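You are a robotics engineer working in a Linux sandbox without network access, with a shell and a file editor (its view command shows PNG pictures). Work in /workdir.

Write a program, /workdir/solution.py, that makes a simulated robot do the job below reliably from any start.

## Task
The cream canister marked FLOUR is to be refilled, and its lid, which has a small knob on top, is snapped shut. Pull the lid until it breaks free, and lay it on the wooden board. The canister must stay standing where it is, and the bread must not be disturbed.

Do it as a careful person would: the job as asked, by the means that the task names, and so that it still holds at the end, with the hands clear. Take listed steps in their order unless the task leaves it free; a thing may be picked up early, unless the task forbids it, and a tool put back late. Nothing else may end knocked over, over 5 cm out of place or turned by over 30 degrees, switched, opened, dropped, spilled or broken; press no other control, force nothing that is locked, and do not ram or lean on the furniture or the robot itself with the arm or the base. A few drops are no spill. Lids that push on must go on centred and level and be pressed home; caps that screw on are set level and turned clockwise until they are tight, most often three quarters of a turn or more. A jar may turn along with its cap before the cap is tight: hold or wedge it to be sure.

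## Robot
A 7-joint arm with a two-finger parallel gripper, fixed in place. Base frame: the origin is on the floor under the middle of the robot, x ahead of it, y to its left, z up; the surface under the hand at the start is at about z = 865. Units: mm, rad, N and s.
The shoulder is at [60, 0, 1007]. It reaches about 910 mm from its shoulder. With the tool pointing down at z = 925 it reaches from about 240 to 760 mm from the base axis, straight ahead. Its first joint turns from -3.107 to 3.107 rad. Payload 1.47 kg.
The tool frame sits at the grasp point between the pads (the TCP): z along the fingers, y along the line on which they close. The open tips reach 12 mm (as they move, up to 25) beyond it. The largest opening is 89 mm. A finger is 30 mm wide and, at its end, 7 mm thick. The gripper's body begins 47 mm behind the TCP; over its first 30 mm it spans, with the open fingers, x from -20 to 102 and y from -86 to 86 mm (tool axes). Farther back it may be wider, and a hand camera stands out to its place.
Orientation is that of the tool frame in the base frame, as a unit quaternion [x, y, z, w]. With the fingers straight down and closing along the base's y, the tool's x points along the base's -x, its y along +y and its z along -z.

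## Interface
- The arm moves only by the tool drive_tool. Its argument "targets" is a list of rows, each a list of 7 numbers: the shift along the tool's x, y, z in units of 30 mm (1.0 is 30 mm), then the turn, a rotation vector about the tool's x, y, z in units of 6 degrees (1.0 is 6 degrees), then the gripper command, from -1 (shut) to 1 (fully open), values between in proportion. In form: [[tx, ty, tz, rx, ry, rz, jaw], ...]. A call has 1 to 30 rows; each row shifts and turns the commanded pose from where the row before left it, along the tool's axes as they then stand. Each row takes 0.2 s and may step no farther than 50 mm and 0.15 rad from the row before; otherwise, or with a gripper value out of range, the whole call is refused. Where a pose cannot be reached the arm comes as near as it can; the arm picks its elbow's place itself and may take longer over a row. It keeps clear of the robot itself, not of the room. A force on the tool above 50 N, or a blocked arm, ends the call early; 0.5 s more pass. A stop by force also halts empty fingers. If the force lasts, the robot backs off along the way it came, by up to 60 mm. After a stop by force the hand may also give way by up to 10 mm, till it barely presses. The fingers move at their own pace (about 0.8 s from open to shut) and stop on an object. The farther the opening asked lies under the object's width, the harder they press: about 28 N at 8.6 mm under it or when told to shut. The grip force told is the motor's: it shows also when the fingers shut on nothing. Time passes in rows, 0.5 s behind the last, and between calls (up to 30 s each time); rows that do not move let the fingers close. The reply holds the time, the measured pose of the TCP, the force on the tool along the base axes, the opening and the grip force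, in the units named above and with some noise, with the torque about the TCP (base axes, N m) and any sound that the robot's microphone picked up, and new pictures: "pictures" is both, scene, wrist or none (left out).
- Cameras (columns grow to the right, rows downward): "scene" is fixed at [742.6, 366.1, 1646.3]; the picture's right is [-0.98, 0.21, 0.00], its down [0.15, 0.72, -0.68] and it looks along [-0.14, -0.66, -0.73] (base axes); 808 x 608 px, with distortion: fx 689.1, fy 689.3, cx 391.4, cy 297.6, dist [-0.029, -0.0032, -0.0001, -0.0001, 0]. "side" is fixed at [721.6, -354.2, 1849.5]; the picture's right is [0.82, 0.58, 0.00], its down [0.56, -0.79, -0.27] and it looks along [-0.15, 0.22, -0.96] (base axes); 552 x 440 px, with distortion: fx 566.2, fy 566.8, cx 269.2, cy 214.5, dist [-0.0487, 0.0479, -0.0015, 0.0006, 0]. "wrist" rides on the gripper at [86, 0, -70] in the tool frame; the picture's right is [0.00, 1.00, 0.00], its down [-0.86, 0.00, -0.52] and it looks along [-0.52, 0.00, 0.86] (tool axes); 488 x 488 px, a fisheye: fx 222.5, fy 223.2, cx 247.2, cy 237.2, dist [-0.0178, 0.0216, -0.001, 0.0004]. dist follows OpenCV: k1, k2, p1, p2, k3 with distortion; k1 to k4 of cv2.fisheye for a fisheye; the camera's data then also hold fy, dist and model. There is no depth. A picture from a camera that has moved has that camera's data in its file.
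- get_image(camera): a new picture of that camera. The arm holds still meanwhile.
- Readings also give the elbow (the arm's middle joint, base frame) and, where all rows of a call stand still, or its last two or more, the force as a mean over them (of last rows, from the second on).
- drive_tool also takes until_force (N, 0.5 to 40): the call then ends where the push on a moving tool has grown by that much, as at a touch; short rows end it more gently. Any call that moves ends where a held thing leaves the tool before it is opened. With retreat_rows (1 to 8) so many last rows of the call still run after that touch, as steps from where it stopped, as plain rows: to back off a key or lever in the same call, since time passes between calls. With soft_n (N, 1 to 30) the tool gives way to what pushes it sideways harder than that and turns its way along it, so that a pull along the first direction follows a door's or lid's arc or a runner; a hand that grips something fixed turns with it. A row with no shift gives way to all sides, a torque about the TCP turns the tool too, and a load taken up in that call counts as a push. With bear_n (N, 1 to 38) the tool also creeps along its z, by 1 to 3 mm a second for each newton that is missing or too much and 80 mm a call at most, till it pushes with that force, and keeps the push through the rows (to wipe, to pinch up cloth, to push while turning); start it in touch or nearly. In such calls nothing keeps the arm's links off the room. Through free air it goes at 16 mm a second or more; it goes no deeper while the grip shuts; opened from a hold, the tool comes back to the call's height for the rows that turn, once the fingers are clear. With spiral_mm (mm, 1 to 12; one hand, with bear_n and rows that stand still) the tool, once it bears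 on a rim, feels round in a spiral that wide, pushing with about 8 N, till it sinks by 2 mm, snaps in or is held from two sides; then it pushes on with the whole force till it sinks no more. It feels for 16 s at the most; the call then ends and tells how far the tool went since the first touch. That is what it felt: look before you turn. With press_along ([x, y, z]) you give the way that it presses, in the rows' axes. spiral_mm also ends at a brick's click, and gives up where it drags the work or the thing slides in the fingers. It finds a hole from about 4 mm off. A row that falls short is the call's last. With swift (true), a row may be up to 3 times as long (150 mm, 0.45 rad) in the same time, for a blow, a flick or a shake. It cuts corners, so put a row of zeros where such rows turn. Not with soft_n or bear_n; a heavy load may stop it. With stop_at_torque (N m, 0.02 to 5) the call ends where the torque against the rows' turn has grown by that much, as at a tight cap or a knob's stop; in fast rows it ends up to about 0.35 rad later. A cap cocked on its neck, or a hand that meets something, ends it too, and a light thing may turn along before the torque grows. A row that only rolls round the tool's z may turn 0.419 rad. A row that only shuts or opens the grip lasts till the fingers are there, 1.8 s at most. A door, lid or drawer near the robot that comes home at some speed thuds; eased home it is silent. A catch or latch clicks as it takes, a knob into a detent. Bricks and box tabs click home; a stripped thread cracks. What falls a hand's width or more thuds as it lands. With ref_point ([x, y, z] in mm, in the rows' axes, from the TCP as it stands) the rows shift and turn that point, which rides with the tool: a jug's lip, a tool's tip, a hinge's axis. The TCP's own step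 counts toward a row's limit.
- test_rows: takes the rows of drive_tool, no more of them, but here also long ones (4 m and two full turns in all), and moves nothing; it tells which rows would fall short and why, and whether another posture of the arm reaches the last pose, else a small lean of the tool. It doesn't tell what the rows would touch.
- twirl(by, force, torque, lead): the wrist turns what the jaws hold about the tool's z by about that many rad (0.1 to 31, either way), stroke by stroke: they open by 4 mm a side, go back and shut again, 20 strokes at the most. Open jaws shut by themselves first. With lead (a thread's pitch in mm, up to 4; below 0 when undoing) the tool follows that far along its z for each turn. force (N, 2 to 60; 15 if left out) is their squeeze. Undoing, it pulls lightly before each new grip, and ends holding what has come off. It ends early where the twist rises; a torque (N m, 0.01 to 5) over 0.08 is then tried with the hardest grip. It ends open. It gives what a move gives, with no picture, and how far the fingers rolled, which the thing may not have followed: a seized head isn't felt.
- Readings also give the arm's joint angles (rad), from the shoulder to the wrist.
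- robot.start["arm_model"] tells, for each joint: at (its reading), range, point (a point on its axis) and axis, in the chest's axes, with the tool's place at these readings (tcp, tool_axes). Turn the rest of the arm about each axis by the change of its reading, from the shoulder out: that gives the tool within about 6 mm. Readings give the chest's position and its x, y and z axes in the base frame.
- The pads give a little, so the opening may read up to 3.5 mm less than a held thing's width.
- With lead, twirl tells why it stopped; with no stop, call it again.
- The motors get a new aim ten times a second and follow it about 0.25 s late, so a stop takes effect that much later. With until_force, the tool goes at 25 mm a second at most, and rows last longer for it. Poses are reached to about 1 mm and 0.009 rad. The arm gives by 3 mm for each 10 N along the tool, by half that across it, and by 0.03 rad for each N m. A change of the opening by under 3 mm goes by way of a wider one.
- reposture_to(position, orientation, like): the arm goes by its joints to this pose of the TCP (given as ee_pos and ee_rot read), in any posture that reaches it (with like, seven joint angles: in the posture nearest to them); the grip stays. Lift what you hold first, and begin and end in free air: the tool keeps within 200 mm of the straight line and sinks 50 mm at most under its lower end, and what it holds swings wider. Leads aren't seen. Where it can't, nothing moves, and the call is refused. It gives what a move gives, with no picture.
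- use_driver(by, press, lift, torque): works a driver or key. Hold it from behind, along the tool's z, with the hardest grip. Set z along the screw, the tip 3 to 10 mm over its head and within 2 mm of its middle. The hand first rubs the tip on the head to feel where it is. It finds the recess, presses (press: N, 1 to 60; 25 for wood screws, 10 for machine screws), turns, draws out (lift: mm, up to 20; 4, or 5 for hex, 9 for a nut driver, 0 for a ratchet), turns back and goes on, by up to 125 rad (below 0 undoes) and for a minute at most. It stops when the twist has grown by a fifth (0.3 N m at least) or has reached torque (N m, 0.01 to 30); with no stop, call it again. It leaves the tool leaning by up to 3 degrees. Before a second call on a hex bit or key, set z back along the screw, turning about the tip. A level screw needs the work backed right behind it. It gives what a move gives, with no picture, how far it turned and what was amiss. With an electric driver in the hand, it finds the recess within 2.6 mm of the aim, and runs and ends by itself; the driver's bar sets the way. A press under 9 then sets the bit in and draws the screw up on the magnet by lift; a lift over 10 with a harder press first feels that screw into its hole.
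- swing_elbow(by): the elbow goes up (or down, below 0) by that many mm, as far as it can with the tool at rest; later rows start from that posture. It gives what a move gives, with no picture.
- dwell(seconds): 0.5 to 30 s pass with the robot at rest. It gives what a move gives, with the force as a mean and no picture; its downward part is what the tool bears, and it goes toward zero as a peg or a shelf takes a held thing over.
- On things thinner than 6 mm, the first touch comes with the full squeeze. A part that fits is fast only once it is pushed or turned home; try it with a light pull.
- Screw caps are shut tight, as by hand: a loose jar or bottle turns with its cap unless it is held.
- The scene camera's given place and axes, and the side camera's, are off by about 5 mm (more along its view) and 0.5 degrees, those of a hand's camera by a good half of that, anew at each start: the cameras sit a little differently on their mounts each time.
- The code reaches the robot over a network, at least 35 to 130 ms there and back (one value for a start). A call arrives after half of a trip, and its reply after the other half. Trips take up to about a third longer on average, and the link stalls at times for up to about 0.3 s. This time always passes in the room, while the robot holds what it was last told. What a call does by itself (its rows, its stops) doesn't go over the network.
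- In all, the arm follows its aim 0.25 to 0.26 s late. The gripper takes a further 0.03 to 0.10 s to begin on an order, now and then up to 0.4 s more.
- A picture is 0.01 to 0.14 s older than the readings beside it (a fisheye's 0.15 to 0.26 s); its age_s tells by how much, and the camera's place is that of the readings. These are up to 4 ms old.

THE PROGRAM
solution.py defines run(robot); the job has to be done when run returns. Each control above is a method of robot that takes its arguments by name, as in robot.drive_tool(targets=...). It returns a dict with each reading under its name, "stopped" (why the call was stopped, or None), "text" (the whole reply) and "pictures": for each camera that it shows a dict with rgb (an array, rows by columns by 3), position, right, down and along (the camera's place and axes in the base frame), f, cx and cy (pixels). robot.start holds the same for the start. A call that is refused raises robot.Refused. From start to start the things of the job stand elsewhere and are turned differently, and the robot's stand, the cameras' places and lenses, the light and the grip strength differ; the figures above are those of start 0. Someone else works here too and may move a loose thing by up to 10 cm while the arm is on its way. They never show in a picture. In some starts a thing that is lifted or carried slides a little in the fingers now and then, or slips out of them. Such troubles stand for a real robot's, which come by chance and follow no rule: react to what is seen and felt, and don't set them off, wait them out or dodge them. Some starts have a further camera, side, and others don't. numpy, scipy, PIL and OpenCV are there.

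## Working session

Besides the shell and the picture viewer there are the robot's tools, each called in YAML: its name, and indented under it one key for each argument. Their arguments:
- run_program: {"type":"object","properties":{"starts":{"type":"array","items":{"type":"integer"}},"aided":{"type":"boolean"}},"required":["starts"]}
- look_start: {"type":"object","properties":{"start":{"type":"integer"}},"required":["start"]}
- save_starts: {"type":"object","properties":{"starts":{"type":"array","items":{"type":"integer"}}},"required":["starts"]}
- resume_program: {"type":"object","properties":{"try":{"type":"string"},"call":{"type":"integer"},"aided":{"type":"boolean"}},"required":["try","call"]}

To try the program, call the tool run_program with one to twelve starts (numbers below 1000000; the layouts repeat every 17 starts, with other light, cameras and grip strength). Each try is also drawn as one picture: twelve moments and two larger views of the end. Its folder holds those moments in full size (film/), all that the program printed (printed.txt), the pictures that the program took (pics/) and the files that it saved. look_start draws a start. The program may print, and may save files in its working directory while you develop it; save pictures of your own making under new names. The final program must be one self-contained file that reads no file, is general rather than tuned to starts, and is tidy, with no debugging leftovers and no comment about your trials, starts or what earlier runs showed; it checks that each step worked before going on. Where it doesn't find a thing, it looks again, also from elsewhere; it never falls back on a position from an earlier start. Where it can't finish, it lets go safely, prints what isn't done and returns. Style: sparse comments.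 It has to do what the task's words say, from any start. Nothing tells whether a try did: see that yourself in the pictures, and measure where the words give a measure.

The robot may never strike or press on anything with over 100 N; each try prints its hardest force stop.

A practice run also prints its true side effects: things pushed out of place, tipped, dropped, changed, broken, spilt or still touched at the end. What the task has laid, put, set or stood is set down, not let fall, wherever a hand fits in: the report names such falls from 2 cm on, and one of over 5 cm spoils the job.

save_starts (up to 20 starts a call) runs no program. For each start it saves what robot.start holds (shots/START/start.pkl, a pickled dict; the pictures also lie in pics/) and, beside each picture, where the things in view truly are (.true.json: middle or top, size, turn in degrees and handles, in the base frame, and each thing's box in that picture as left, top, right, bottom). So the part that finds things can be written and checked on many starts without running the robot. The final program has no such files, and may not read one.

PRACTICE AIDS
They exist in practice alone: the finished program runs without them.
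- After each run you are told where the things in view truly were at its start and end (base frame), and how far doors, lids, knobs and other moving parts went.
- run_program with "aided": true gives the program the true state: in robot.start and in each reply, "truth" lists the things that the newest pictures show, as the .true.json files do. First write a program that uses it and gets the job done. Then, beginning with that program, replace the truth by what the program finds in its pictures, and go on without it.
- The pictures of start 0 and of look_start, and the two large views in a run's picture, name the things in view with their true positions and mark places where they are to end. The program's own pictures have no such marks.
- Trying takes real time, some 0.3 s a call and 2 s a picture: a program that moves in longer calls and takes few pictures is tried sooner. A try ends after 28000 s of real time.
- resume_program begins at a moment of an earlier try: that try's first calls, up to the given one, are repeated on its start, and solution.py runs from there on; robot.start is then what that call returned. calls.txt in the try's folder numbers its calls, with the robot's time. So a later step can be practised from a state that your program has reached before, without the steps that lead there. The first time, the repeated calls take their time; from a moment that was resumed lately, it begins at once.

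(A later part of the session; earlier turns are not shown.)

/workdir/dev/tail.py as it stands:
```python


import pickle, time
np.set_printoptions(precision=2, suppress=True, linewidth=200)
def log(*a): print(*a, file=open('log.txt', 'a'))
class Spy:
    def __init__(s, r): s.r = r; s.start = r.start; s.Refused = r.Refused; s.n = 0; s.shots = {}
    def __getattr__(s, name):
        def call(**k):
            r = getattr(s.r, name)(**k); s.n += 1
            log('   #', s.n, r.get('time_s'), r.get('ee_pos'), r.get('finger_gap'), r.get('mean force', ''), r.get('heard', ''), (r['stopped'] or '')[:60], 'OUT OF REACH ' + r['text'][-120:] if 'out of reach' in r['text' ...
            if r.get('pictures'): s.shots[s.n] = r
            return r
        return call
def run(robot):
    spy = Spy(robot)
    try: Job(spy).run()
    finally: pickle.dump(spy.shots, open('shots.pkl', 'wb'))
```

View /workdir/dev/o.png

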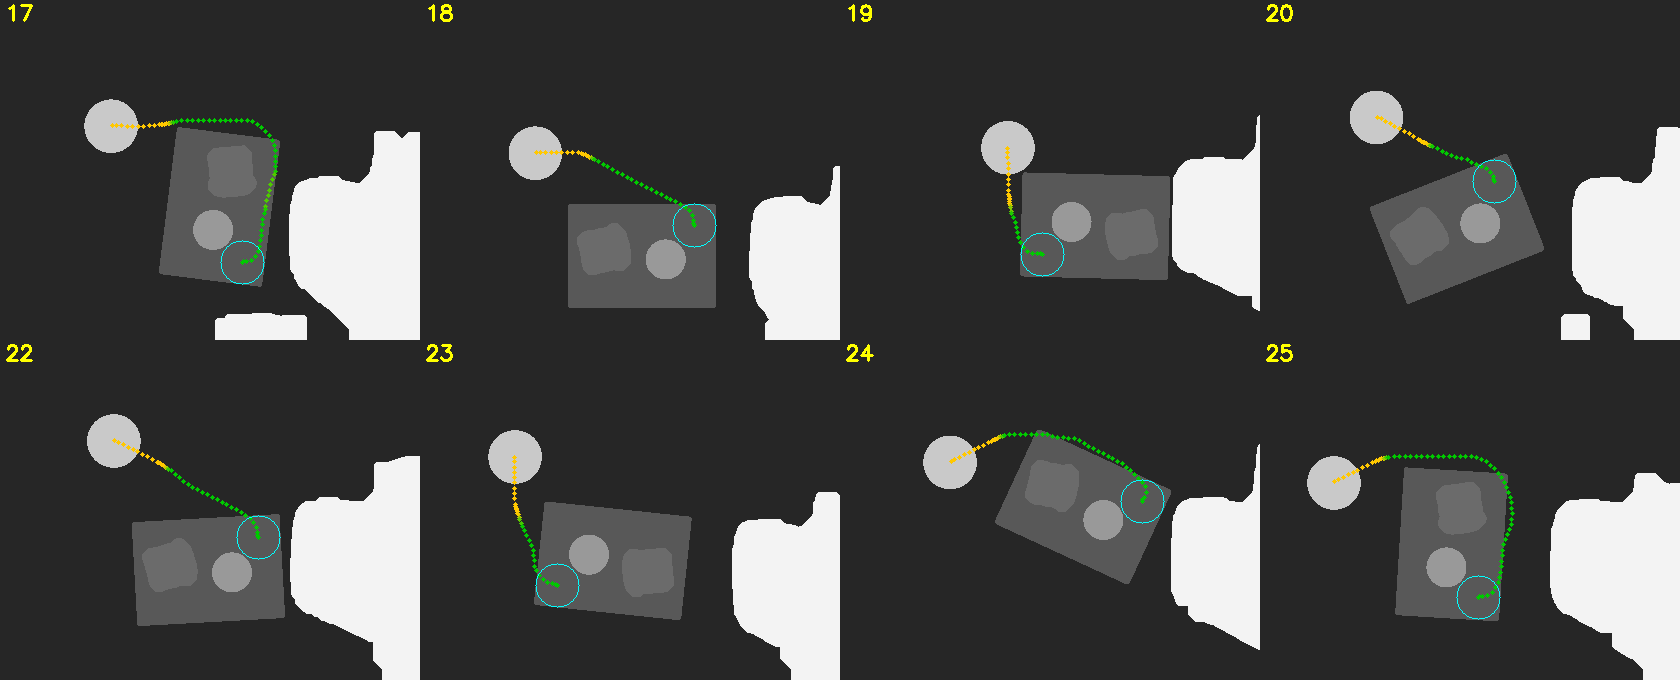

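```bash
cd /workdir/dev && cat build.sh && wc -l main.py tail.py && sed -n 1,520p main.py
```

```text
#!/bin/sh
cd /workdir/dev
if [ "$1" = final ]; then grep -v '^ *log(' main.py > ../solution.py; else cat main.py tail.py $1 > ../solution.py; fi
python3 -m py_compile ../solution.py
  933 main.py
   18 tail.py
  951 total
"""Pull the lid off the flour canister and lay it on a free part of the wooden board.

Everything is found with the wrist camera. Lengths are in mm, angles in rad.
"""
from dataclasses import dataclass
from itertools import product

import cv2
import numpy as np
from scipy import ndimage
from scipy.optimize import least_squares
from scipy.sparse import coo_matrix
from scipy.sparse.csgraph import dijkstra
from scipy.spatial.transform import Rotation

UP = np.array([0.0, 0.0, 1.0])
COUNTER_Z = 865.0
BOARD_Z = COUNTER_Z + 22
SLICE_Z = BOARD_Z + 13
ROLL_Z = BOARD_Z + 54
CANISTER_Z = COUNTER_Z + 135
CLUTTER_Z = COUNTER_Z + 200
BOARD_HALF = np.array([180.0, 125.0])
LID_RADIUS, CANISTER_RADIUS, ROLL_RADIUS = 56.0, 53.0, 44.0
DOME_HEIGHT, KNOB_HEIGHT, LID_OVERLAP = 27.5, 39.0, 14.0

# Round things, as (radius, height above their foot).
LID_SHAPE = [(55.4, 1), (55.4, 16), (52, 21), (45, 24)]
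KNOB_SHAPE = [(8.5, 35), (10.5, 39), (8.5, 42.5)]
ROLL_SHAPE = [(41, 6), (44, 18), (41, 30), (32, 43), (16, 52)]
CANISTER_SHAPE = [(52, 3), (53, 135)]

CELL = 2.5
GRID_ORIGIN = np.array([250.0, -750.0])
GRID = GRID_ORIGIN + CELL * np.stack(np.mgrid[:340, :520], axis=-1)


# ---------------------------------------------------------------- geometry

def at_height(xy, z):
    xy = np.asarray(xy, float)[..., :2]
    return np.concatenate([xy, np.broadcast_to(z, xy.shape[:-1])[..., None]], axis=-1)


def compass(angle):
    return np.stack([np.cos(angle), np.sin(angle)], axis=-1)


def circle(count):
    return compass(np.arange(count) * 2 * np.pi / count)


def turn_matrix(rotvec):
    return Rotation.from_rotvec(rotvec).as_matrix()


def revolve(shape):
    return np.vstack([at_height(radius * circle(96), z) for radius, z in shape])


def block(*ranges, spacing=16):
    axes = [np.linspace(a, b, int(np.ceil(abs(b - a) / spacing)) + 1) for a, b in ranges]
    return np.array(list(product(*axes)))


def fingertip(gap):
    """How far the fingers reach beyond the TCP at this opening."""
    return 25 - 13 * (max(gap, 0) / 89) ** 2.2


def gripper_blocks(gap):
    half, tip = gap / 2, fingertip(gap)
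    blocks = [block((-20, 26), (-62, 62), (-77, -47))]
    for side in ([1, 1, 1], [1, -1, 1]):
        blocks += [block((-15, 15), (half, half + 10), (tip - 40, tip)) * side,
                   block((-17, 17), (half - 4, half + 27), (tip - 62, tip - 32)) * side,
                   block((-14, 14), (half - 14, half + 42), (-75, tip - 55)) * side]
    return blocks


def lookup(grid, xy):
    index = np.rint((np.asarray(xy)[..., :2] - GRID_ORIGIN) / CELL).astype(int)
    index = np.clip(index, 0, np.array(grid.shape) - 1)
    return grid[index[..., 0], index[..., 1]]


def distance_to(mask):
    if not mask.any():
        return np.full(mask.shape, 1e4)
    return (ndimage.distance_transform_edt(~mask) - 0.5) * CELL


def distance_from(xy):
    return np.linalg.norm(GRID - xy[:2], axis=-1)


@dataclass
class Lid:
    foot: np.ndarray
    lean: np.ndarray

    @property
    def axes(self):
        return turn_matrix([*self.lean, 0])

    @property
    def knob(self):
        return self.foot + KNOB_HEIGHT * self.axes[:, 2]


@dataclass
class Board:
    centre: np.ndarray
    yaw: float

    def inset(self, xy):
        """Distance inside the nearest edge; negative off the board."""
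        local = (np.asarray(xy)[..., :2] - self.centre) @ turn_matrix(self.yaw * UP)[:2, :2]
        return (BOARD_HALF - abs(local)).min(axis=-1)


# ---------------------------------------------------------------- seeing

class View:
    """A wrist picture as log colour ratios, which shadows hardly change."""

    def __init__(self, reply, mount=(0, 0, 0)):
        self.camera = camera = reply["pictures"]["wrist"]
        self.tcp = np.array(reply["ee_pos"], float)
        self.tool = Rotation.from_quat(reply["ee_rot"]).as_matrix()
        self.gap = reply["finger_gap"]
        self.eye = np.array(camera["position"], float) + self.tool @ mount
        self.axes = np.array([camera["right"], camera["down"], camera["along"]], float)
        rgb = cv2.GaussianBlur(np.asarray(camera["rgb"], np.float32), (0, 0), 0.8)
        red, green, blue = np.log(rgb + 4).transpose(2, 0, 1)
        self.light = rgb.mean(axis=2)
        self.yellow = green - blue
        self.warm = red - blue
        self.pale = green - red
        self.cream = 3 * green - 2 * red - blue
        rows, cols = np.indices(self.light.shape)
        off_axis = np.hypot(cols - camera["cx"], rows - camera["cy"]) / camera["f"]
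        self.clear = (off_axis < 1.09).astype(np.float32)
        for points in gripper_blocks(self.gap) + [block((0, 37), (-64, 64), (-110, -77))]:
            self.hide(points @ self.tool.T + self.tcp)

    def project(self, points):
        x, y, z = np.moveaxis((points - self.eye) @ self.axes.T, -1, 0)
        camera, radius = self.camera, np.hypot(x, y) + 1e-9
        angle = np.arctan2(radius, z)
        scale = angle * np.polyval([*camera["dist"][3::-1], 1], angle ** 2) / radius
        return np.stack([camera["f"] * x * scale + camera["cx"],
                         camera["fy"] * y * scale + camera["cy"]], axis=-1)

    def hide(self, points):
        hull = cv2.convexHull(np.rint(self.project(points)).astype(np.int32))
        cv2.fillConvexPoly(self.clear, hull, 0)
        cv2.polylines(self.clear, [hull], True, 0, 5)

    def sample(self, image, points):
        return read_pixels(image, self.project(points))

    def sees(self, points):
        return self.sample(self.clear, points) > 0.99

    def slide(self, point, z):
        """The point at height z on the line of sight through the given one."""
        return self.eye + (point - self.eye) * (z - self.eye[2]) / (point[2] - self.eye[2])

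    def pixels_per_mm(self, point):
        return self.camera["f"] / np.linalg.norm(point - self.eye)

    def silhouette(self, points, count=64):
        """Indices of the outline points of a convex body, and their normals in the picture."""
        normals = circle(count)
        return np.argmax(self.project(points) @ normals.T, axis=0), normals

    def edge_normals(self, points, along, outward):
        pixels = self.project(points)
        normals = (self.project(points + along) - pixels)[:, ::-1] * [1, -1]
        normals *= np.sign(np.sum(normals * (self.project(points + outward) - pixels), 1))[:, None]
        return normals / (np.linalg.norm(normals, axis=1, keepdims=True) + 1e-9)


def read_pixels(image, pixels):
    flat = pixels.reshape(-1, 2)
    return ndimage.map_coordinates(image, flat.T[::-1], order=1).reshape(pixels.shape[:-1])


class Edges:
    """The steepest outward fall of an image near each of some expected outline points."""

    def __init__(self, view, image, points, normals, span, least):
        steps = np.arange(-np.ceil(span) - 2, np.ceil(span) + 2.1, 0.25)
        pixels = view.project(points)
        lines = pixels[:, None] + steps[:, None] * normals[:, None]
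        values, clear = read_pixels(image, lines), read_pixels(view.clear, lines) > 0.99
        fall = (values[:, :-12] - values[:, 12:]) * (clear[:, :-12] & clear[:, 12:])
        fall = ndimage.gaussian_filter1d(fall, 2, axis=1)
        self.view, self.normals = view, normals
        self.pixels = pixels + steps[6:-6][fall.argmax(axis=1), None] * normals
        self.visible = clear[:, abs(steps) <= 2].all(axis=1)
        self.found = self.visible & (fall.max(axis=1) > least)

    def misfit(self, points):
        return np.sum((self.view.project(points) - self.pixels) * self.normals, 1) * self.found

    def support(self, points, tolerance=1.3):
        hits = self.found & (abs(self.misfit(points)) < tolerance)
        return hits.sum() / max(self.visible.sum(), 0.5 * len(hits))


def robust_fit(misfit, guess, span):
    return least_squares(misfit, guess, loss="cauchy", f_scale=max(0.5, span / 5),
                         x_scale="jac", max_nfev=25).x


def find_mount(reply):
    """Offset of the wrist camera in tool axes, from the outlines of the open fingers."""
    view = View(reply)
    view.clear[:] = 1
    half, tip = view.gap / 2 + 0.8, fingertip(view.gap) - 1.5  # the corners are rounded
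    lines = [((-12, half, tip), (12, half, tip), (0, -1, 1)),
             ((-15, half, tip - 25), (-15, half, tip - 3), (-1, -1, 0)),
             ((15, half + 2, tip), (15, half + 5, tip), (1, 0, 1)),
             ((15, half + 7, tip - 12), (15, half + 7, tip - 3), (1, 1, 0))]
    points, normals = [], []
    for line, side in product(lines, ([1, 1, 1], [1, -1, 1])):
        first, last, outward = (np.array(line) * side) @ view.tool.T
        points.append(np.linspace(first, last, 8) + view.tcp)
        normals.append(view.edge_normals(points[-1], (last - first) / 10, outward))
    points, normals = np.vstack(points), np.vstack(normals)
    darkness, mount = -view.light / np.median(view.light), np.zeros(3)
    for span in (16, 8, 3, 3):
        edges = Edges(view, darkness, points - view.tool @ mount, normals, span, 0.1)
        mount = robust_fit(lambda m: np.r_[edges.misfit(points - view.tool @ m), m / 10],
                           mount, span)
    return mount if edges.support(points - view.tool @ mount) > 0.75 else None


def knob_candidates(view, z=960):
    """Points on the lines of sight of small brown spots that have cream all round them."""
    plane = at_height(GRID, z)
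    seen = view.sees(plane)
    cream = ndimage.gaussian_filter(view.sample(view.cream, plane), 1.2)
    rings = [[np.roll(cream, tuple(shift), (0, 1))
              for shift in np.rint(radius / CELL * circle(12)).astype(int)] for radius in (17, 26)]
    score = (np.sort(rings, axis=1)[:, 1].max(axis=0) - cream) * ndimage.minimum_filter(seen, 7)
    score[view.sample(view.warm, plane) < np.median(view.warm[view.clear > 0]) - 0.1] = 0
    peaks = np.argwhere((score == ndimage.maximum_filter(score, 15)) & (score > 0.1))
    return [plane[tuple(p)] for p in sorted(peaks, key=lambda p: -score[tuple(p)])[:4]]


def fit_lid(view, lid, spans, stiffness):
    """Fit the outlines of rim and knob; stiffness holds the lean near its first value."""
    body, knob = revolve(LID_SHAPE), revolve(KNOB_SHAPE)
    pose = np.r_[lid.foot, lid.lean]

    def posed(points, pose):
        return points @ turn_matrix([*pose[3:], 0]).T + pose[:3]

    def outline(points, count, span, least):
        index, normals = view.silhouette(posed(points, pose), count)
        image = view.cream if points is body else -view.cream
        return points[index], Edges(view, image, posed(points[index], pose), normals, span, least)

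    for span in np.array(spans) * view.pixels_per_mm(lid.foot):
        rim, rim_edges = outline(body, 72, span, 0.04)
        head, head_edges = outline(knob, 24, min(span, 5), 0.08)
        pose = robust_fit(lambda p: np.r_[rim_edges.misfit(posed(rim, p)),
                                          head_edges.misfit(posed(head, p)),
                                          np.tile(stiffness * (p[3:] - lid.lean), 8)], pose, span)
    support = rim_edges.support(posed(rim, pose)) * head_edges.support(posed(head, pose), 2)
    return Lid(pose[:3], pose[3:]), support


def find_lid(view, least, stiffness):
    fits = []
    for point, z in product(knob_candidates(view), COUNTER_Z + np.array([10, 65, 120])):
        guess = Lid(view.slide(point, z + KNOB_HEIGHT) - KNOB_HEIGHT * UP, np.zeros(2))
        lid, support = fit_lid(view, guess, (16, 10, 5, 3), stiffness)
        if support > least and COUNTER_Z - 30 < lid.foot[2] < CANISTER_Z + 40:
            fits.append((support, lid))
    return max(fits, key=lambda fit: fit[0])[1] if fits else None


def board_edges(view, board, span):
    """The board's outline in its own axes, and the edges found near it."""
    axes = turn_matrix(board.yaw * UP)
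    origin = at_height(board.centre, 0)
    points, normals = [], []
    for outward in at_height(np.rint(circle(4)), 0):
        along = np.cross(UP, outward)
        middle = outward * at_height(BOARD_HALF, 0)
        length = abs(along[:2]) @ BOARD_HALF - 15
        side_shows = (view.eye - origin - axes @ middle) @ axes @ outward > 0
        z = COUNTER_Z + 3 if side_shows else BOARD_Z - 3
        points.append(middle + z * UP + np.outer(np.arange(-length, length, 10), along))
        normals.append(view.edge_normals(points[-1] @ axes.T + origin, axes @ along, axes @ outward))
    points = np.vstack(points)
    return points, Edges(view, view.warm, points @ axes.T + origin, np.vstack(normals), span, 0.1)


def fit_board(view, board, spans):
    def posed(pose):
        return points @ turn_matrix(pose[2] * UP).T + at_height(pose, 0)

    for span in np.array(spans) * view.pixels_per_mm(at_height(board.centre, BOARD_Z)):
        points, edges = board_edges(view, board, span)
        start = np.r_[board.centre, board.yaw]
        pose = robust_fit(lambda p: np.r_[edges.misfit(posed(p)), (p - start) / 10], start, span)
        board = Board(pose[:2], pose[2])
    return board, edges.support(posed(pose), 2)


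def find_board(view):
    plane = at_height(GRID, BOARD_Z)[::2, ::2]
    seen, warm = view.sees(plane), view.sample(view.warm, plane)
    wood = np.clip((warm - np.median(warm[seen]) - 0.2) / 0.1, -1, 1) * seen
    patch = 2 * CELL * np.stack(np.mgrid[-50:51, -50:51], axis=-1)
    best, board = -np.inf, None
    for yaw in np.radians(np.arange(0, 180, 4)):
        inset = Board(np.zeros(2), yaw).inset(patch)
        kernel = (np.sign(inset) * (abs(inset) < 25)).astype(np.float32)
        score = cv2.filter2D(wood.astype(np.float32), -1, kernel)
        if score.max() > best:
            best = score.max()
            board = Board(plane[np.unravel_index(score.argmax(), score.shape)][:2], yaw)
    board, support = fit_board(view, board, (20, 8, 4))
    return board if support > 0.6 else None


def outline_contrast(view, image, shape, feet):
    """For each foot position, how well a fall of the image traces a round thing's outline."""
    body = np.vstack([at_height(radius * circle(32), z) for radius, z in shape])
    normals = circle(32)
    pixels = view.project(feet[:, None] + body).astype(np.float32)
    index = np.argmax(pixels @ normals.T.astype(np.float32), axis=1)
    outline = np.take_along_axis(pixels, index[..., None], axis=1)
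    inner, outer = outline - 2.5 * normals, outline + 2.5 * normals
    seen = (read_pixels(view.clear, inner) > 0.99) & (read_pixels(view.clear, outer) > 0.99)
    fall = np.clip((read_pixels(image, inner) - read_pixels(image, outer)) / 0.08, -1, 1)
    return (fall * seen).sum(axis=1) / np.maximum(seen.sum(axis=1), 20)


def find_round(view, image, shape, feet):
    """Position of an upright round thing that stands near one of the given feet."""
    contrast = outline_contrast(view, image, shape, feet)
    if contrast.max() < 0.5:
        return None
    foot, body = feet[contrast.argmax()], revolve(shape)
    for span in (4, 3):
        index, normals = view.silhouette(body + foot)
        outline = body[index] + foot
        edges = Edges(view, image, outline, normals, span, 0.03)
        shift = robust_fit(lambda s: edges.misfit(outline + at_height(s, 0)), np.zeros(2), 8)
        foot = foot + at_height(shift, 0)
    return foot[:2]


def find_roll(view, board):
    places = GRID[::2, ::2][board.inset(GRID[::2, ::2]) > 0]
    return find_round(view, view.warm, ROLL_SHAPE, at_height(places, BOARD_Z))


def find_slice(view, board):
    """The grid cells that the slice of bread covers, crust included."""
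    plane = at_height(GRID, SLICE_Z)
    inset, seen, cream = board.inset(GRID), view.sees(plane), view.sample(view.cream, plane)
    wood, crumb = np.percentile(cream[seen & (inset > 5)], [50, 96])
    if crumb - wood < 0.12:
        return None
    pale = ndimage.binary_opening(seen & (inset > -50) & (cream > 0.35 * wood + 0.65 * crumb),
                                  iterations=2)
    labels, count = ndimage.label(pale)
    areas = ndimage.sum(inset > 0, labels, np.arange(1, count + 1)) * CELL ** 2
    if not count or areas.max() < 3000:
        return None
    return distance_to(ndimage.binary_fill_holes(labels == areas.argmax() + 1)) < 4


def find_clutter(views):
    """The grid cells under large dark things, such as the toaster."""
    plane = at_height(GRID, COUNTER_Z)
    covered = bare = np.zeros(GRID.shape[:2], bool)
    for view in views:
        seen = view.sees(plane)
        light, yellow = view.sample(view.light, plane), view.sample(view.yellow, plane)
        near = seen & (distance_from(view.eye) < 400)
        dark = (light < 0.7 * np.median(light[near])) & (yellow < np.median(yellow[near]) - 0.06)
        dark = ndimage.binary_opening(dark & seen, iterations=2)
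        dark = ndimage.binary_closing(dark, iterations=12, border_value=1) & seen
        covered, bare = covered | dark, bare | (seen & ~dark)
    beyond_front_edge = np.maximum.accumulate(ndimage.binary_opening(bare, iterations=4), axis=0)
    return ndimage.binary_opening(covered & ~bare & beyond_front_edge, np.ones((15, 15)))


# ---------------------------------------------------------------- moving

class Setback(Exception):
    """A step did not work; the job goes on from a fresh look."""


def tool_frame(heading, tilt):
    """Fingers down, leaning out by tilt toward the heading, the camera on the upper side."""
    out = at_height(compass(heading), 0)
    x, z = out * np.cos(tilt) + UP * np.sin(tilt), out * np.sin(tilt) - UP * np.cos(tilt)
    return np.stack([x, np.cross(z, x), z], axis=-1)


class Arm:
    STRETCH, WRIST_BACK, WRIST_ASIDE = 641.0, 247.0, 76.0
    FULL_GAP = 89.0
    SAFE_Z = CLUTTER_Z + 35

    def __init__(self, robot):
        self.robot, self.reply = robot, robot.start
        self.shoulder = (np.array(self.reply["chest position"], float)
                         + np.array(self.reply["arm_model"]["point"][0]) @ self.reply["chest axes"])
        self.tcp, self.tool = self.measured()
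        self.gap = self.FULL_GAP

    def measured(self):
        return (np.array(self.reply["ee_pos"], float),
                Rotation.from_quat(self.reply["ee_rot"]).as_matrix())

    def bearing(self, point):
        return np.arctan2(point[..., 1] - self.shoulder[1], point[..., 0] - self.shoulder[0])

    def reaches(self, tcp, tool):
        flange = tcp - self.WRIST_BACK * tool[..., 2] - self.shoulder
        across = np.linalg.norm(np.cross(flange, tool[..., 2]), axis=-1) - self.WRIST_ASIDE
        return np.hypot(np.sum(flange * tool[..., 2], axis=-1), across) < self.STRETCH

    def overhead(self, tcp, tool):
        """The nearest place in reach that is above everything on the counter."""
        point = at_height(tcp, max(tcp[2], self.SAFE_Z))
        for _ in range(40):
            if not self.reaches(point, tool):
                point[:2] -= 5 * compass(self.bearing(point))
        return point

    def holding(self):
        return self.gap == 0 and self.reply["finger_gap"] > 12

    def follow(self, poses, rest=0, **options):
        """Drive through the poses, one row each; False if the arm stopped on the way."""
        poses = list(poses) + [poses[-1]] * rest
        for first in range(0, len(poses), 30):
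            rows = []
            for tcp, tool in poses[first:first + 30]:
                shift = self.tool.T @ (tcp - self.tcp) / 30
                turn = Rotation.from_matrix(self.tool.T @ tool).as_rotvec(degrees=True) / 6
                rows.append(np.r_[shift, turn, 2 * self.gap / self.FULL_GAP - 1].tolist())
                self.tcp, self.tool = tcp, tool
            try:
                self.reply = self.robot.drive_tool(targets=rows, **options)
            finally:
                arrived = self.confirm()
            if not arrived:
                return False
        return True

    def confirm(self):
        """Whether the arm is where it was sent; if not, go on from where it is."""
        tcp, tool = self.measured()
        twist = Rotation.from_matrix(self.tool.T @ tool).magnitude()
        short = self.reply["stopped"] or "out of reach" in self.reply["text"]
        if not short and np.linalg.norm(tcp - self.tcp) < 12 and twist < 0.06:
            return True
        self.tcp = tcp
        if twist > 0.012:
            self.tool = tool
        return False

    def try_move(self, tcp, tool=None, step=35, **options):
        turn = Rotation.from_matrix(self.tool.T @ (self.tool if tool is None else tool)).as_rotvec()
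        count = int(max(np.linalg.norm(tcp - self.tcp) / step, np.linalg.norm(turn) / 0.12)) + 1
        return self.follow([(self.tcp + part * (tcp - self.tcp), self.tool @ turn_matrix(part * turn))
                            for part in np.arange(1, count + 1) / count], **options)

    def move(self, tcp, tool=None, **options):
        if not self.try_move(tcp, tool, **options):
            raise Setback(self.reply["stopped"] or "the arm did not get to its aim")

    def touch(self, shift, force):
        """Creep along the shift; True if something was met."""
        return not self.try_move(self.tcp + shift, step=1.2, until_force=force)

    def set_gap(self, gap):
        self.gap = gap
        self.try_move(self.tcp, rest=3)

    def load(self):
        return -self.reply.get("mean force", self.reply["force"])[2]

    def unfold(self, tcp, tool):
        """From any start posture to one with the elbow up and the last joint mid-range."""
        roll = -1.4 * np.sign(self.reply["joint angles"][6])
        self.try_move(tcp - [100, 0, 40], self.tool @ turn_matrix(roll * UP))
        try:
            self.reply = self.robot.reposture_to(
                position=tcp.tolist(), orientation=Rotation.from_matrix(tool).as_quat().tolist(),
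                like=[float(self.bearing(tcp)), 0.1, 0.0, 1.1, 0.0, 1.6, 0.0])
            self.tcp, self.tool = tcp, tool
            self.confirm()
        except self.robot.Refused:
            self.try_move(self.tcp, self.tool @ turn_matrix(-self.reply["joint angles"][6] * UP))


# ---------------------------------------------------------------- planning

APPROACH_GAP = 36.0
CARRY_CLEARANCE = 22.0
BREAD_CLEARANCE = 9.0
HAND = np.vstack(gripper_blocks(APPROACH_GAP) + [
    block((-37, 37), (-64, 64), (-150, -77), spacing=37),       # body
    block((-62, -37), (-25, 25), (-128, -76), spacing=26),      # box on its back
    block((70, 106), (-18, 18), (-100, -58), spacing=42),       # camera
    block((-40, 40), (-40, 40), (-200, -170), spacing=40),      # flange
```

```bash
cd /workdir/dev && sed -n '521,1200p' main.py; cat tail.py
```

```text
    block((-120, -40), (-65, 65), (-285, -205), spacing=45)])   # wrist


@dataclass
class Grip:
    """How the hand holds the knob: its tilt, and its swing off the line from the shoulder."""
    arm: Arm
    tilt: float
    swing: float

    def pose(self, foot, axes=np.eye(3)):
        """Tool pose that has the knob as deep between the pads as the lid's dome allows."""
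        from_side = np.interp(np.degrees(self.tilt), [0, 10, 20, 45], [15, 11, 9, 7.5])
        from_tip = (KNOB_HEIGHT - DOME_HEIGHT - from_side * np.sin(self.tilt)) / np.cos(self.tilt)
        tool = axes @ tool_frame(self.arm.bearing(foot) + self.swing, self.tilt)
        knob = foot + KNOB_HEIGHT * axes[:, 2]
        return knob - tool @ [from_side - 15, 0, fingertip(21) - from_tip], tool


class Scene:
    """What stands on the counter, as maps of heights and distances."""

    def __init__(self, board, roll, slice_cells, canister, clutter):
        self.board, self.roll, self.slice_cells, self.canister = board, roll, slice_cells, canister
        self.inset = board.inset(GRID)
        things = [(distance_to(self.inset > 0), BOARD_Z, 5),
                  (distance_to(slice_cells), SLICE_Z, 5),
                  (distance_from(roll) - ROLL_RADIUS, ROLL_Z, 6),
                  (distance_from(canister) - CANISTER_RADIUS, CANISTER_Z, 14),
                  (distance_to(clutter), CLUTTER_Z, 10)]
        self.bread_gap = np.minimum(things[1][0], things[2][0]) - LID_RADIUS
        self.tall_gap = np.min([distance for distance, _, _ in things[2:]], axis=0) - LID_RADIUS
        self.heights, self.under_lid = (
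            np.max([np.where(distance < radius + margin, top, COUNTER_Z)
                    for distance, top, margin in things], axis=0) for radius in (0, LID_RADIUS))

    def hand_clearance(self, tcp, tool):
        points = tcp[..., None, :] + HAND @ np.swapaxes(tool, -1, -2)
        return (points[..., 2] - lookup(self.heights, points)).min(axis=-1)

    def pick_grip(self, arm, lid, tilt):
        lift = lookup(self.under_lid, lid.foot) + CARRY_CLEARANCE + 5
        for swing in np.radians(sorted(range(-90, 91, 15), key=abs)):
            grip = Grip(arm, tilt, swing)
            tcp, tool = grip.pose(lid.foot, lid.axes)
            way_in = np.linspace(tcp, arm.overhead(tcp, tool), 6)
            if (arm.reaches(tcp + 25 * lid.axes[:, 2], tool)
                    and arm.reaches(*grip.pose(at_height(lid.foot, lift)))
                    and self.hand_clearance(way_in, tool).min() > 6):
                return grip
        return None

    def spots(self, arm, on_board):
        """Places for the lid's foot and their merits; off the board, places to take a new grip."""
        if on_board:
            free = (self.under_lid == BOARD_Z) & (self.inset > 22) & (self.bread_gap > 6)
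            merit = (np.minimum(self.inset, LID_RADIUS + 10) + 0.1 * np.minimum(self.bread_gap, 40)
                     + 2 * np.minimum(self.bread_gap, BREAD_CLEARANCE))
        else:
            free = (self.under_lid == COUNTER_Z) & (self.tall_gap > 60) & (abs(self.inset + 85) < 5)
            merit = -abs(distance_from(arm.shoulder) - 580) / 10
        return at_height(GRID[free], self.under_lid[free]), merit[free]

    def best_spot(self, arm, tilt, on_board=True):
        """(merit, grip, foot) of the best place that this tilt can lay the lid on, or None."""
        feet, merits = self.spots(arm, on_board)
        options = []
        for swing in np.radians([0, -15, 15, -30, 30]):
            grip = Grip(arm, tilt, swing)
            tcp, tool = grip.pose(feet)
            usable = (arm.reaches(tcp + (CARRY_CLEARANCE + 18) * UP, tool)
                      & (self.hand_clearance(tcp, tool) > 6))
            if usable.any():
                best = np.argmax(np.where(usable, merits, -np.inf))
                options.append((merits[best] - 6 * tilt - 4 * abs(swing), grip, feet[best]))
        return max(options, key=lambda option: option[0], default=None)

    def choose_grip(self, arm, lid):
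        """The grip, as upright as may be, that serves both to take the lid and to lay it down."""
        options = []
        for tilt in np.radians(np.arange(0, 51, 5)):
            grip = self.pick_grip(arm, lid, tilt)
            if grip:
                spot = self.best_spot(arm, tilt)
                options.append(((spot[0] if spot else -tilt) - 4 * abs(grip.swing), grip))
        if not options:
            raise Setback("the hand cannot get at the lid's knob")
        return max(options, key=lambda option: option[0])[1]

    def carry_height(self, grip, xy):
        for_hand = 12 - self.hand_clearance(*grip.pose(at_height(xy, 0)))
        for_lid = np.maximum(lookup(self.under_lid, xy), BOARD_Z) + CARRY_CLEARANCE
        return np.maximum(for_hand, for_lid)

    def route(self, grip, start, goal):
        """A way for the lid's foot that goes round things, most of all the bread, where it can."""
        cells = GRID[::2, ::2]
        height = np.array([self.carry_height(grip, row) for row in cells])
        cost = (1 + (height - BOARD_Z - CARRY_CLEARANCE) / 20
                + np.clip(-self.bread_gap[::2, ::2] / 5 + 2, 0, 6)
                + np.clip(3 - self.tall_gap[::2, ::2] / 12, 0, 3)
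                + 200 * ~grip.arm.reaches(*grip.pose(at_height(cells, height))))
        track = np.vstack([start[:2], cheapest_track(cells, cost, start, goal), goal[:2]])
        track[1:-1] = ndimage.gaussian_filter1d(track, 1.5, axis=0, mode="nearest")[1:-1]
        height = self.carry_height(grip, track)
        height[0] = max(height[0], start[2])
        run = path_lengths(track)
        height = np.max(height - 3 * abs(run[:, None] - run), axis=1)
        path = np.vstack([start, at_height(track, height), goal + CARRY_CLEARANCE * UP])
        run = path_lengths(path)
        pace = np.ones(int(run[-1] / 14) + 4)
        pace[[0, 1, -2, -1]] = 0.3, 0.7, 0.6, 0.25
        stops = np.cumsum(pace) / pace.sum() * run[-1]
        return np.stack([np.interp(stops, run, column) for column in path.T], axis=-1)

    def still_matches(self, view):
        """False if the picture shows that the board or the bread is no longer in its place."""
        view.hide(revolve(CANISTER_SHAPE) + at_height(self.canister, COUNTER_Z))
        scale = view.pixels_per_mm(at_height(self.roll, BOARD_Z))
        roll = revolve(ROLL_SHAPE) + at_height(self.roll, BOARD_Z)
        index, normals = view.silhouette(roll)
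        roll_edges = Edges(view, view.warm, roll[index], normals, 4 * scale, 0.03)
        view.hide(roll)
        rim_edges = board_edges(view, self.board, 5 * scale)[1]
        crumb = at_height(GRID[ndimage.binary_erosion(self.slice_cells, iterations=4)], SLICE_Z)
        wood = at_height(GRID[(self.inset > 10) & ~self.slice_cells], BOARD_Z)
        crumb, wood = (view.sample(view.pale, points[view.sees(points)]) for points in (crumb, wood))
        shares = [edges.found.sum() / edges.visible.sum() if edges.visible.sum() >= 24 else 1
                  for edges in (roll_edges, rim_edges)]
        shares.append(np.mean(crumb > np.median(wood) + 0.08) if min(len(crumb), len(wood)) > 200 else 1)
        log("match", np.round(shares, 2), roll_edges.visible.sum(), rim_edges.visible.sum(), len(crumb))
        return shares[0] > 0.5 and shares[1] > 0.7 and shares[2] > 0.85


def path_lengths(path):
    return np.r_[0, np.cumsum(np.linalg.norm(np.diff(path, axis=0), axis=1))]


def cheapest_track(cells, cost, start, goal):
    index = np.arange(cost.size).reshape(cost.shape)
    places, cost = cells.reshape(-1, 2), cost.ravel()
    strides = [(0, 1), (1, 0), (1, 1), (1, -1), (1, 2), (2, 1), (1, -2), (2, -1)]
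    tails = np.tile(index[2:-2, 2:-2].ravel(), len(strides))
    heads = np.concatenate([np.roll(index, stride, (0, 1))[2:-2, 2:-2].ravel() for stride in strides])
    weights = np.linalg.norm(places[heads] - places[tails], axis=1) * (cost[heads] + cost[tails])
    first, last = (np.linalg.norm(places - end[:2], axis=1).argmin() for end in (start, goal))
    graph = coo_matrix((weights, (tails, heads)), shape=(cost.size, cost.size))
    toward_goal = dijkstra(graph, directed=False, indices=last, return_predecessors=True)[1]
    track = [first]
    while toward_goal[track[-1]] >= 0:
        track.append(toward_goal[track[-1]])
    return places[track]


# ---------------------------------------------------------------- the job

class NotSeen(Exception):
    """The named thing does not show from this viewpoint."""


def required(thing, name):
    if thing is None:
        raise NotSeen(name)
    return thing


class Job:
    ROUNDS = 8
    LOOKOUTS = [(-15, 590), (-35, 540), (10, 600), (-22, 400), (-22, 720)]  # bearing, distance

    def __init__(self, robot):
        self.robot, self.arm = robot, Arm(robot)
        self.mount = self.scene = self.grip = self.canister = self.spot = None
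        self.opened = False

    def run(self):
        self.arm.unfold(*self.viewpoint(self.lookouts()[0], COUNTER_Z + 510, 15))
        problem = None
        for _ in range(self.ROUNDS):
            try:
                if self.work():
                    print("Done: the lid lies on the board, clear of the bread.")
                    return
                problem = "the lid was not seen to lie well on the board"
            except (Setback, self.robot.Refused) as setback:
                problem = str(setback)
                print("Setback:", problem)
                self.back_off()
        self.give_up(problem)

    def work(self):
        """Look, and do what is left; True if nothing is."""
        if not self.arm.holding():
            lid = self.survey()
            if self.lies_well(lid):
                return True
            self.take(lid)
        self.carry()
        self.lay_down()
        return False

    def lies_well(self, lid):
        return (self.spot is not None and np.linalg.norm(lid.lean) < 0.1
                and abs(lid.foot[2] - BOARD_Z) < 12
                and self.scene.board.inset(lid.foot) > max(18, self.scene.board.inset(self.spot) - 8)
                and lookup(self.scene.bread_gap, lid.foot) > 1.5)

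    def back_off(self):
        arm = self.arm
        arm.try_move(arm.tcp, rest=3)
        if arm.gap == 0 and not arm.holding():
            arm.set_gap(APPROACH_GAP)
        arm.try_move(arm.tcp + 25 * UP, step=12)
        arm.try_move(arm.overhead(arm.tcp, arm.tool), step=25)

    def give_up(self, problem):
        if self.arm.holding():
            self.arm.try_move(self.arm.tcp + (COUNTER_Z - 5 - self.held_foot()[2]) * UP,
                              step=4, until_force=3)
            self.arm.set_gap(APPROACH_GAP)
            self.back_off()
        left = "laying the lid on the board" if self.opened else "pulling the lid off, laying it down"
        print(f"Not done: {left} ({problem}).")

    # Looking

    def lookouts(self):
        return [at_height(self.arm.shoulder[:2] + distance * compass(np.radians(bearing)), COUNTER_Z)
                for bearing, distance in self.LOOKOUTS]

    def viewpoint(self, point, eye_z, lean):
        """A tool pose with the camera as nearly above the point as the arm and its load allow."""
        arm, heading = self.arm, self.arm.bearing(point)
        for back in range(0, 600, 10):
            slant = np.arctan2(back, eye_z - point[2])
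            tilt = self.grip.tilt if arm.holding() else np.radians(lean) + slant
            tool = tool_frame(heading, tilt)
            tcp = at_height(point[:2] - back * compass(heading), eye_z) - tool @ [86, 0, -70]
            if arm.reaches(tcp, tool) and (slant > tilt - 0.15 or not arm.holding()):
                break
        return tcp, tool

    def look(self, pose=None):
        arm = self.arm
        if pose:
            if not arm.holding():
                arm.gap = arm.FULL_GAP
            arm.move(*pose, step=20 if arm.holding() else 35)
        arm.move(arm.tcp, rest=1, pictures="wrist")
        if self.mount is None and arm.gap == arm.FULL_GAP:
            self.mount = find_mount(arm.reply)
            log("mount", self.mount)
        view = View(arm.reply, np.zeros(3) if self.mount is None else self.mount)
        if arm.holding():
            view.hide(1.12 * revolve(LID_SHAPE) + self.held_foot())
        return view

    def survey(self):
        """Find everything anew; gives the lid, unless it is in the hand."""
        missing = None
        for lookout in self.lookouts():
            try:
                return self.survey_from(self.look(self.viewpoint(lookout, COUNTER_Z + 510, 15)))
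            except NotSeen as error:
                missing = error
                log("not seen", error)
        raise Setback(f"{missing} could not be found")

    def survey_from(self, wide):
        lid = None if self.arm.holding() else required(find_lid(wide, 0.3, 2), "the lid")
        board = required(find_board(wide), "the board")
        close = self.look(self.viewpoint(at_height(board.centre, BOARD_Z), BOARD_Z + 350, 10))
        views = [wide, close]
        if lid:
            log("rough", lid)
            lid = self.inspect(lid)
            for view in views:
                view.hide(1.04 * revolve(LID_SHAPE) @ lid.axes.T + lid.foot)
        self.locate_canister(wide, lid)
        close.hide(revolve(CANISTER_SHAPE) + at_height(self.canister, COUNTER_Z))
        board = required(find_board(close), "the board")
        self.scene = Scene(board, required(find_roll(close, board), "the roll"),
                           required(find_slice(close, board), "the slice of bread"),
                           self.canister, find_clutter(views))
        log("scene", board, self.scene.roll, self.canister, lid)
        return lid

    def inspect(self, lid):
        for _ in range(3):
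            aim = lid.knob
            view = self.look(self.viewpoint(aim, max(aim[2] + 175, Arm.SAFE_Z + 105), 25))
            lid = required(find_lid(view, 0.45, 0.3), "the lid")
            if np.linalg.norm((lid.knob - aim)[:2]) < 25:
                break
        return lid

    def locate_canister(self, view, lid):
        if not self.opened:
            self.canister = lid.foot[:2]
            return
        places = GRID[::2, ::2][distance_from(self.canister)[::2, ::2] < 115]
        found = find_round(view, view.pale, CANISTER_SHAPE, at_height(places, COUNTER_Z))
        log("canister", found, self.canister)
        if found is not None and np.linalg.norm(found - self.canister) > 10:
            print("The canister no longer stands where it was opened.")
            self.canister = found

    # Handling

    def held_foot(self):
        tcp, tool = self.grip.pose(np.zeros(3))
        knob = self.arm.tcp + self.arm.tool @ tool.T @ (KNOB_HEIGHT * UP - tcp)
        return knob - KNOB_HEIGHT * UP

    def take(self, lid):
        arm, self.spot = self.arm, None
        if np.linalg.norm(lid.lean) < 0.06:
            lid = Lid(lid.knob - KNOB_HEIGHT * UP, np.zeros(2))
        self.grip = self.scene.choose_grip(arm, lid)
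        log("grip", np.degrees([self.grip.tilt, self.grip.swing]))
        (tcp, tool), normal = self.grip.pose(lid.foot, lid.axes), lid.axes[:, 2]
        arm.gap = APPROACH_GAP
        arm.move(arm.overhead(tcp + 25 * normal, tool), tool)
        arm.move(tcp + 25 * normal, step=20)
        view = self.look()
        nearby = lid.knob - KNOB_HEIGHT * UP + block((-8, 8), (-8, 8), (0, 0), spacing=1)
        knob = find_round(view, view.warm, KNOB_SHAPE, nearby)
        log("knob", knob, lid.knob)
        if knob is None or np.linalg.norm((at_height(knob, lid.knob[2]) - lid.knob) @ tool / [2, 1, 2]) > 4:
            raise Setback("the knob is no longer under the hand")
        arm.move(tcp + 8 * normal, step=5, until_force=4)
        if not arm.touch(-18 * normal, 2.5):
            raise Setback("the fingertips did not meet the lid")
        log("touch", (arm.tcp - tcp) @ normal)
        arm.gap = 25
        arm.move(arm.tcp + 1.2 * normal)
        arm.set_gap(0)
        if not 17 < arm.reply["finger_gap"] < 25:
            arm.set_gap(APPROACH_GAP)
            raise Setback("the fingers did not close on the knob")
        if not self.opened:
            self.pull_free()
        lift = max(self.scene.carry_height(self.grip, lid.foot), lid.foot[2] + CARRY_CLEARANCE)
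        arm.move(arm.tcp + (lift - self.held_foot()[2]) * UP, step=6)
        arm.move(*self.grip.pose(at_height(lid.knob, lift)), step=6)

    def pull_free(self):
        """Pull straight up, more sharply each time if the canister comes along."""
        arm, seat = self.arm, self.arm.tcp
        for step in (1, 4, 10):
            arm.move(seat + 8 * UP, step=step, rest=5)
            if "pop" in str(arm.reply.get("heard")) or arm.load() < 1.3:
                self.opened = True
                return
            arm.move(seat, step=1)
        arm.set_gap(APPROACH_GAP)
        raise Setback("the lid did not break free")

    def carry(self):
        """Bring the lid above its place, looking on the way whether anything has been moved."""
        arm = self.arm
        for _ in range(3):
            tilt = self.grip.tilt
            option = self.scene.best_spot(arm, tilt) or self.scene.best_spot(arm, tilt, False)
            if not option:
                raise Setback("no free place for the lid is in reach")
            _, grip, spot = option
            log("spot", spot, np.degrees(grip.swing), self.scene.board.inset(spot), lookup(self.scene.bread_gap, spot))
            self.swing_to(grip)
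            if self.travel(self.scene.route(grip, self.held_foot(), spot)):
                self.goal = spot
                return
            arm.move(arm.overhead(arm.tcp, arm.tool) + 30 * UP, step=15)
            self.survey()
        raise Setback("the things on the board keep moving")

    def swing_to(self, grip):
        if grip.swing != self.grip.swing:
            foot = self.held_foot()
            foot[2] = max(foot[2], *(self.scene.carry_height(Grip(self.arm, grip.tilt, swing), foot)
                                     for swing in np.linspace(self.grip.swing, grip.swing, 9)))
            self.arm.move(*self.grip.pose(foot), step=12)
            self.arm.move(*grip.pose(foot))
        self.grip = grip

    def travel(self, route):
        log("route", np.rint(route[::4]).astype(int).tolist())
        for leg in np.array_split(route, len(route) // 22 + 1):
            if not self.scene.still_matches(self.look()):
                return False
            if not self.arm.follow([self.grip.pose(foot) for foot in leg]) or not self.arm.holding():
                raise Setback("the arm stopped on its way" if self.arm.holding()
                              else "the lid slipped out of the fingers")
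        return self.scene.still_matches(self.look())

    def lay_down(self):
        arm = self.arm
        tcp = self.grip.pose(self.goal)[0]
        if not arm.touch(tcp - 6 * UP - arm.tcp, 2.5):
            raise Setback("the lid met nothing to lie on")
        log("down", arm.tcp - tcp)
        if arm.holding() and arm.tcp[2] > tcp[2] + 2:
            arm.touch(tcp - 2 * UP - arm.tcp, 7)  # levels a lid that has turned in the fingers
            log("down", arm.tcp - tcp)
        if not arm.holding():
            raise Setback("the lid slipped out of the fingers")
        arm.set_gap(APPROACH_GAP)
        self.spot = self.goal
        self.back_off()


def run(robot):
    Job(robot).run()


import pickle, time
np.set_printoptions(precision=2, suppress=True, linewidth=200)
def log(*a): print(*a, file=open('log.txt', 'a'))
class Spy:
    def __init__(s, r): s.r = r; s.start = r.start; s.Refused = r.Refused; s.n = 0; s.shots = {}
    def __getattr__(s, name):
        def call(**k):
            r = getattr(s.r, name)(**k); s.n += 1
            log('   #', s.n, r.get('time_s'), r.get('ee_pos'), r.get('finger_gap'), r.get('mean force', ''), r.get('heard', ''), (r['stopped'] or '')[:60], 'OUT OF REACH ' + r['text'][-120:] if 'out of reach' in r['text'] else '', 'PIC' if r.get('pictures') else '')
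            if r.get('pictures'): s.shots[s.n] = r
            return r
        return call
def run(robot):
    spy = Spy(robot)
    try: Job(spy).run()
    finally: pickle.dump(spy.shots, open('shots.pkl', 'wb'))
```

```bash
cd /workdir/dev && ./build.sh && echo ok
```

```text
ok
```

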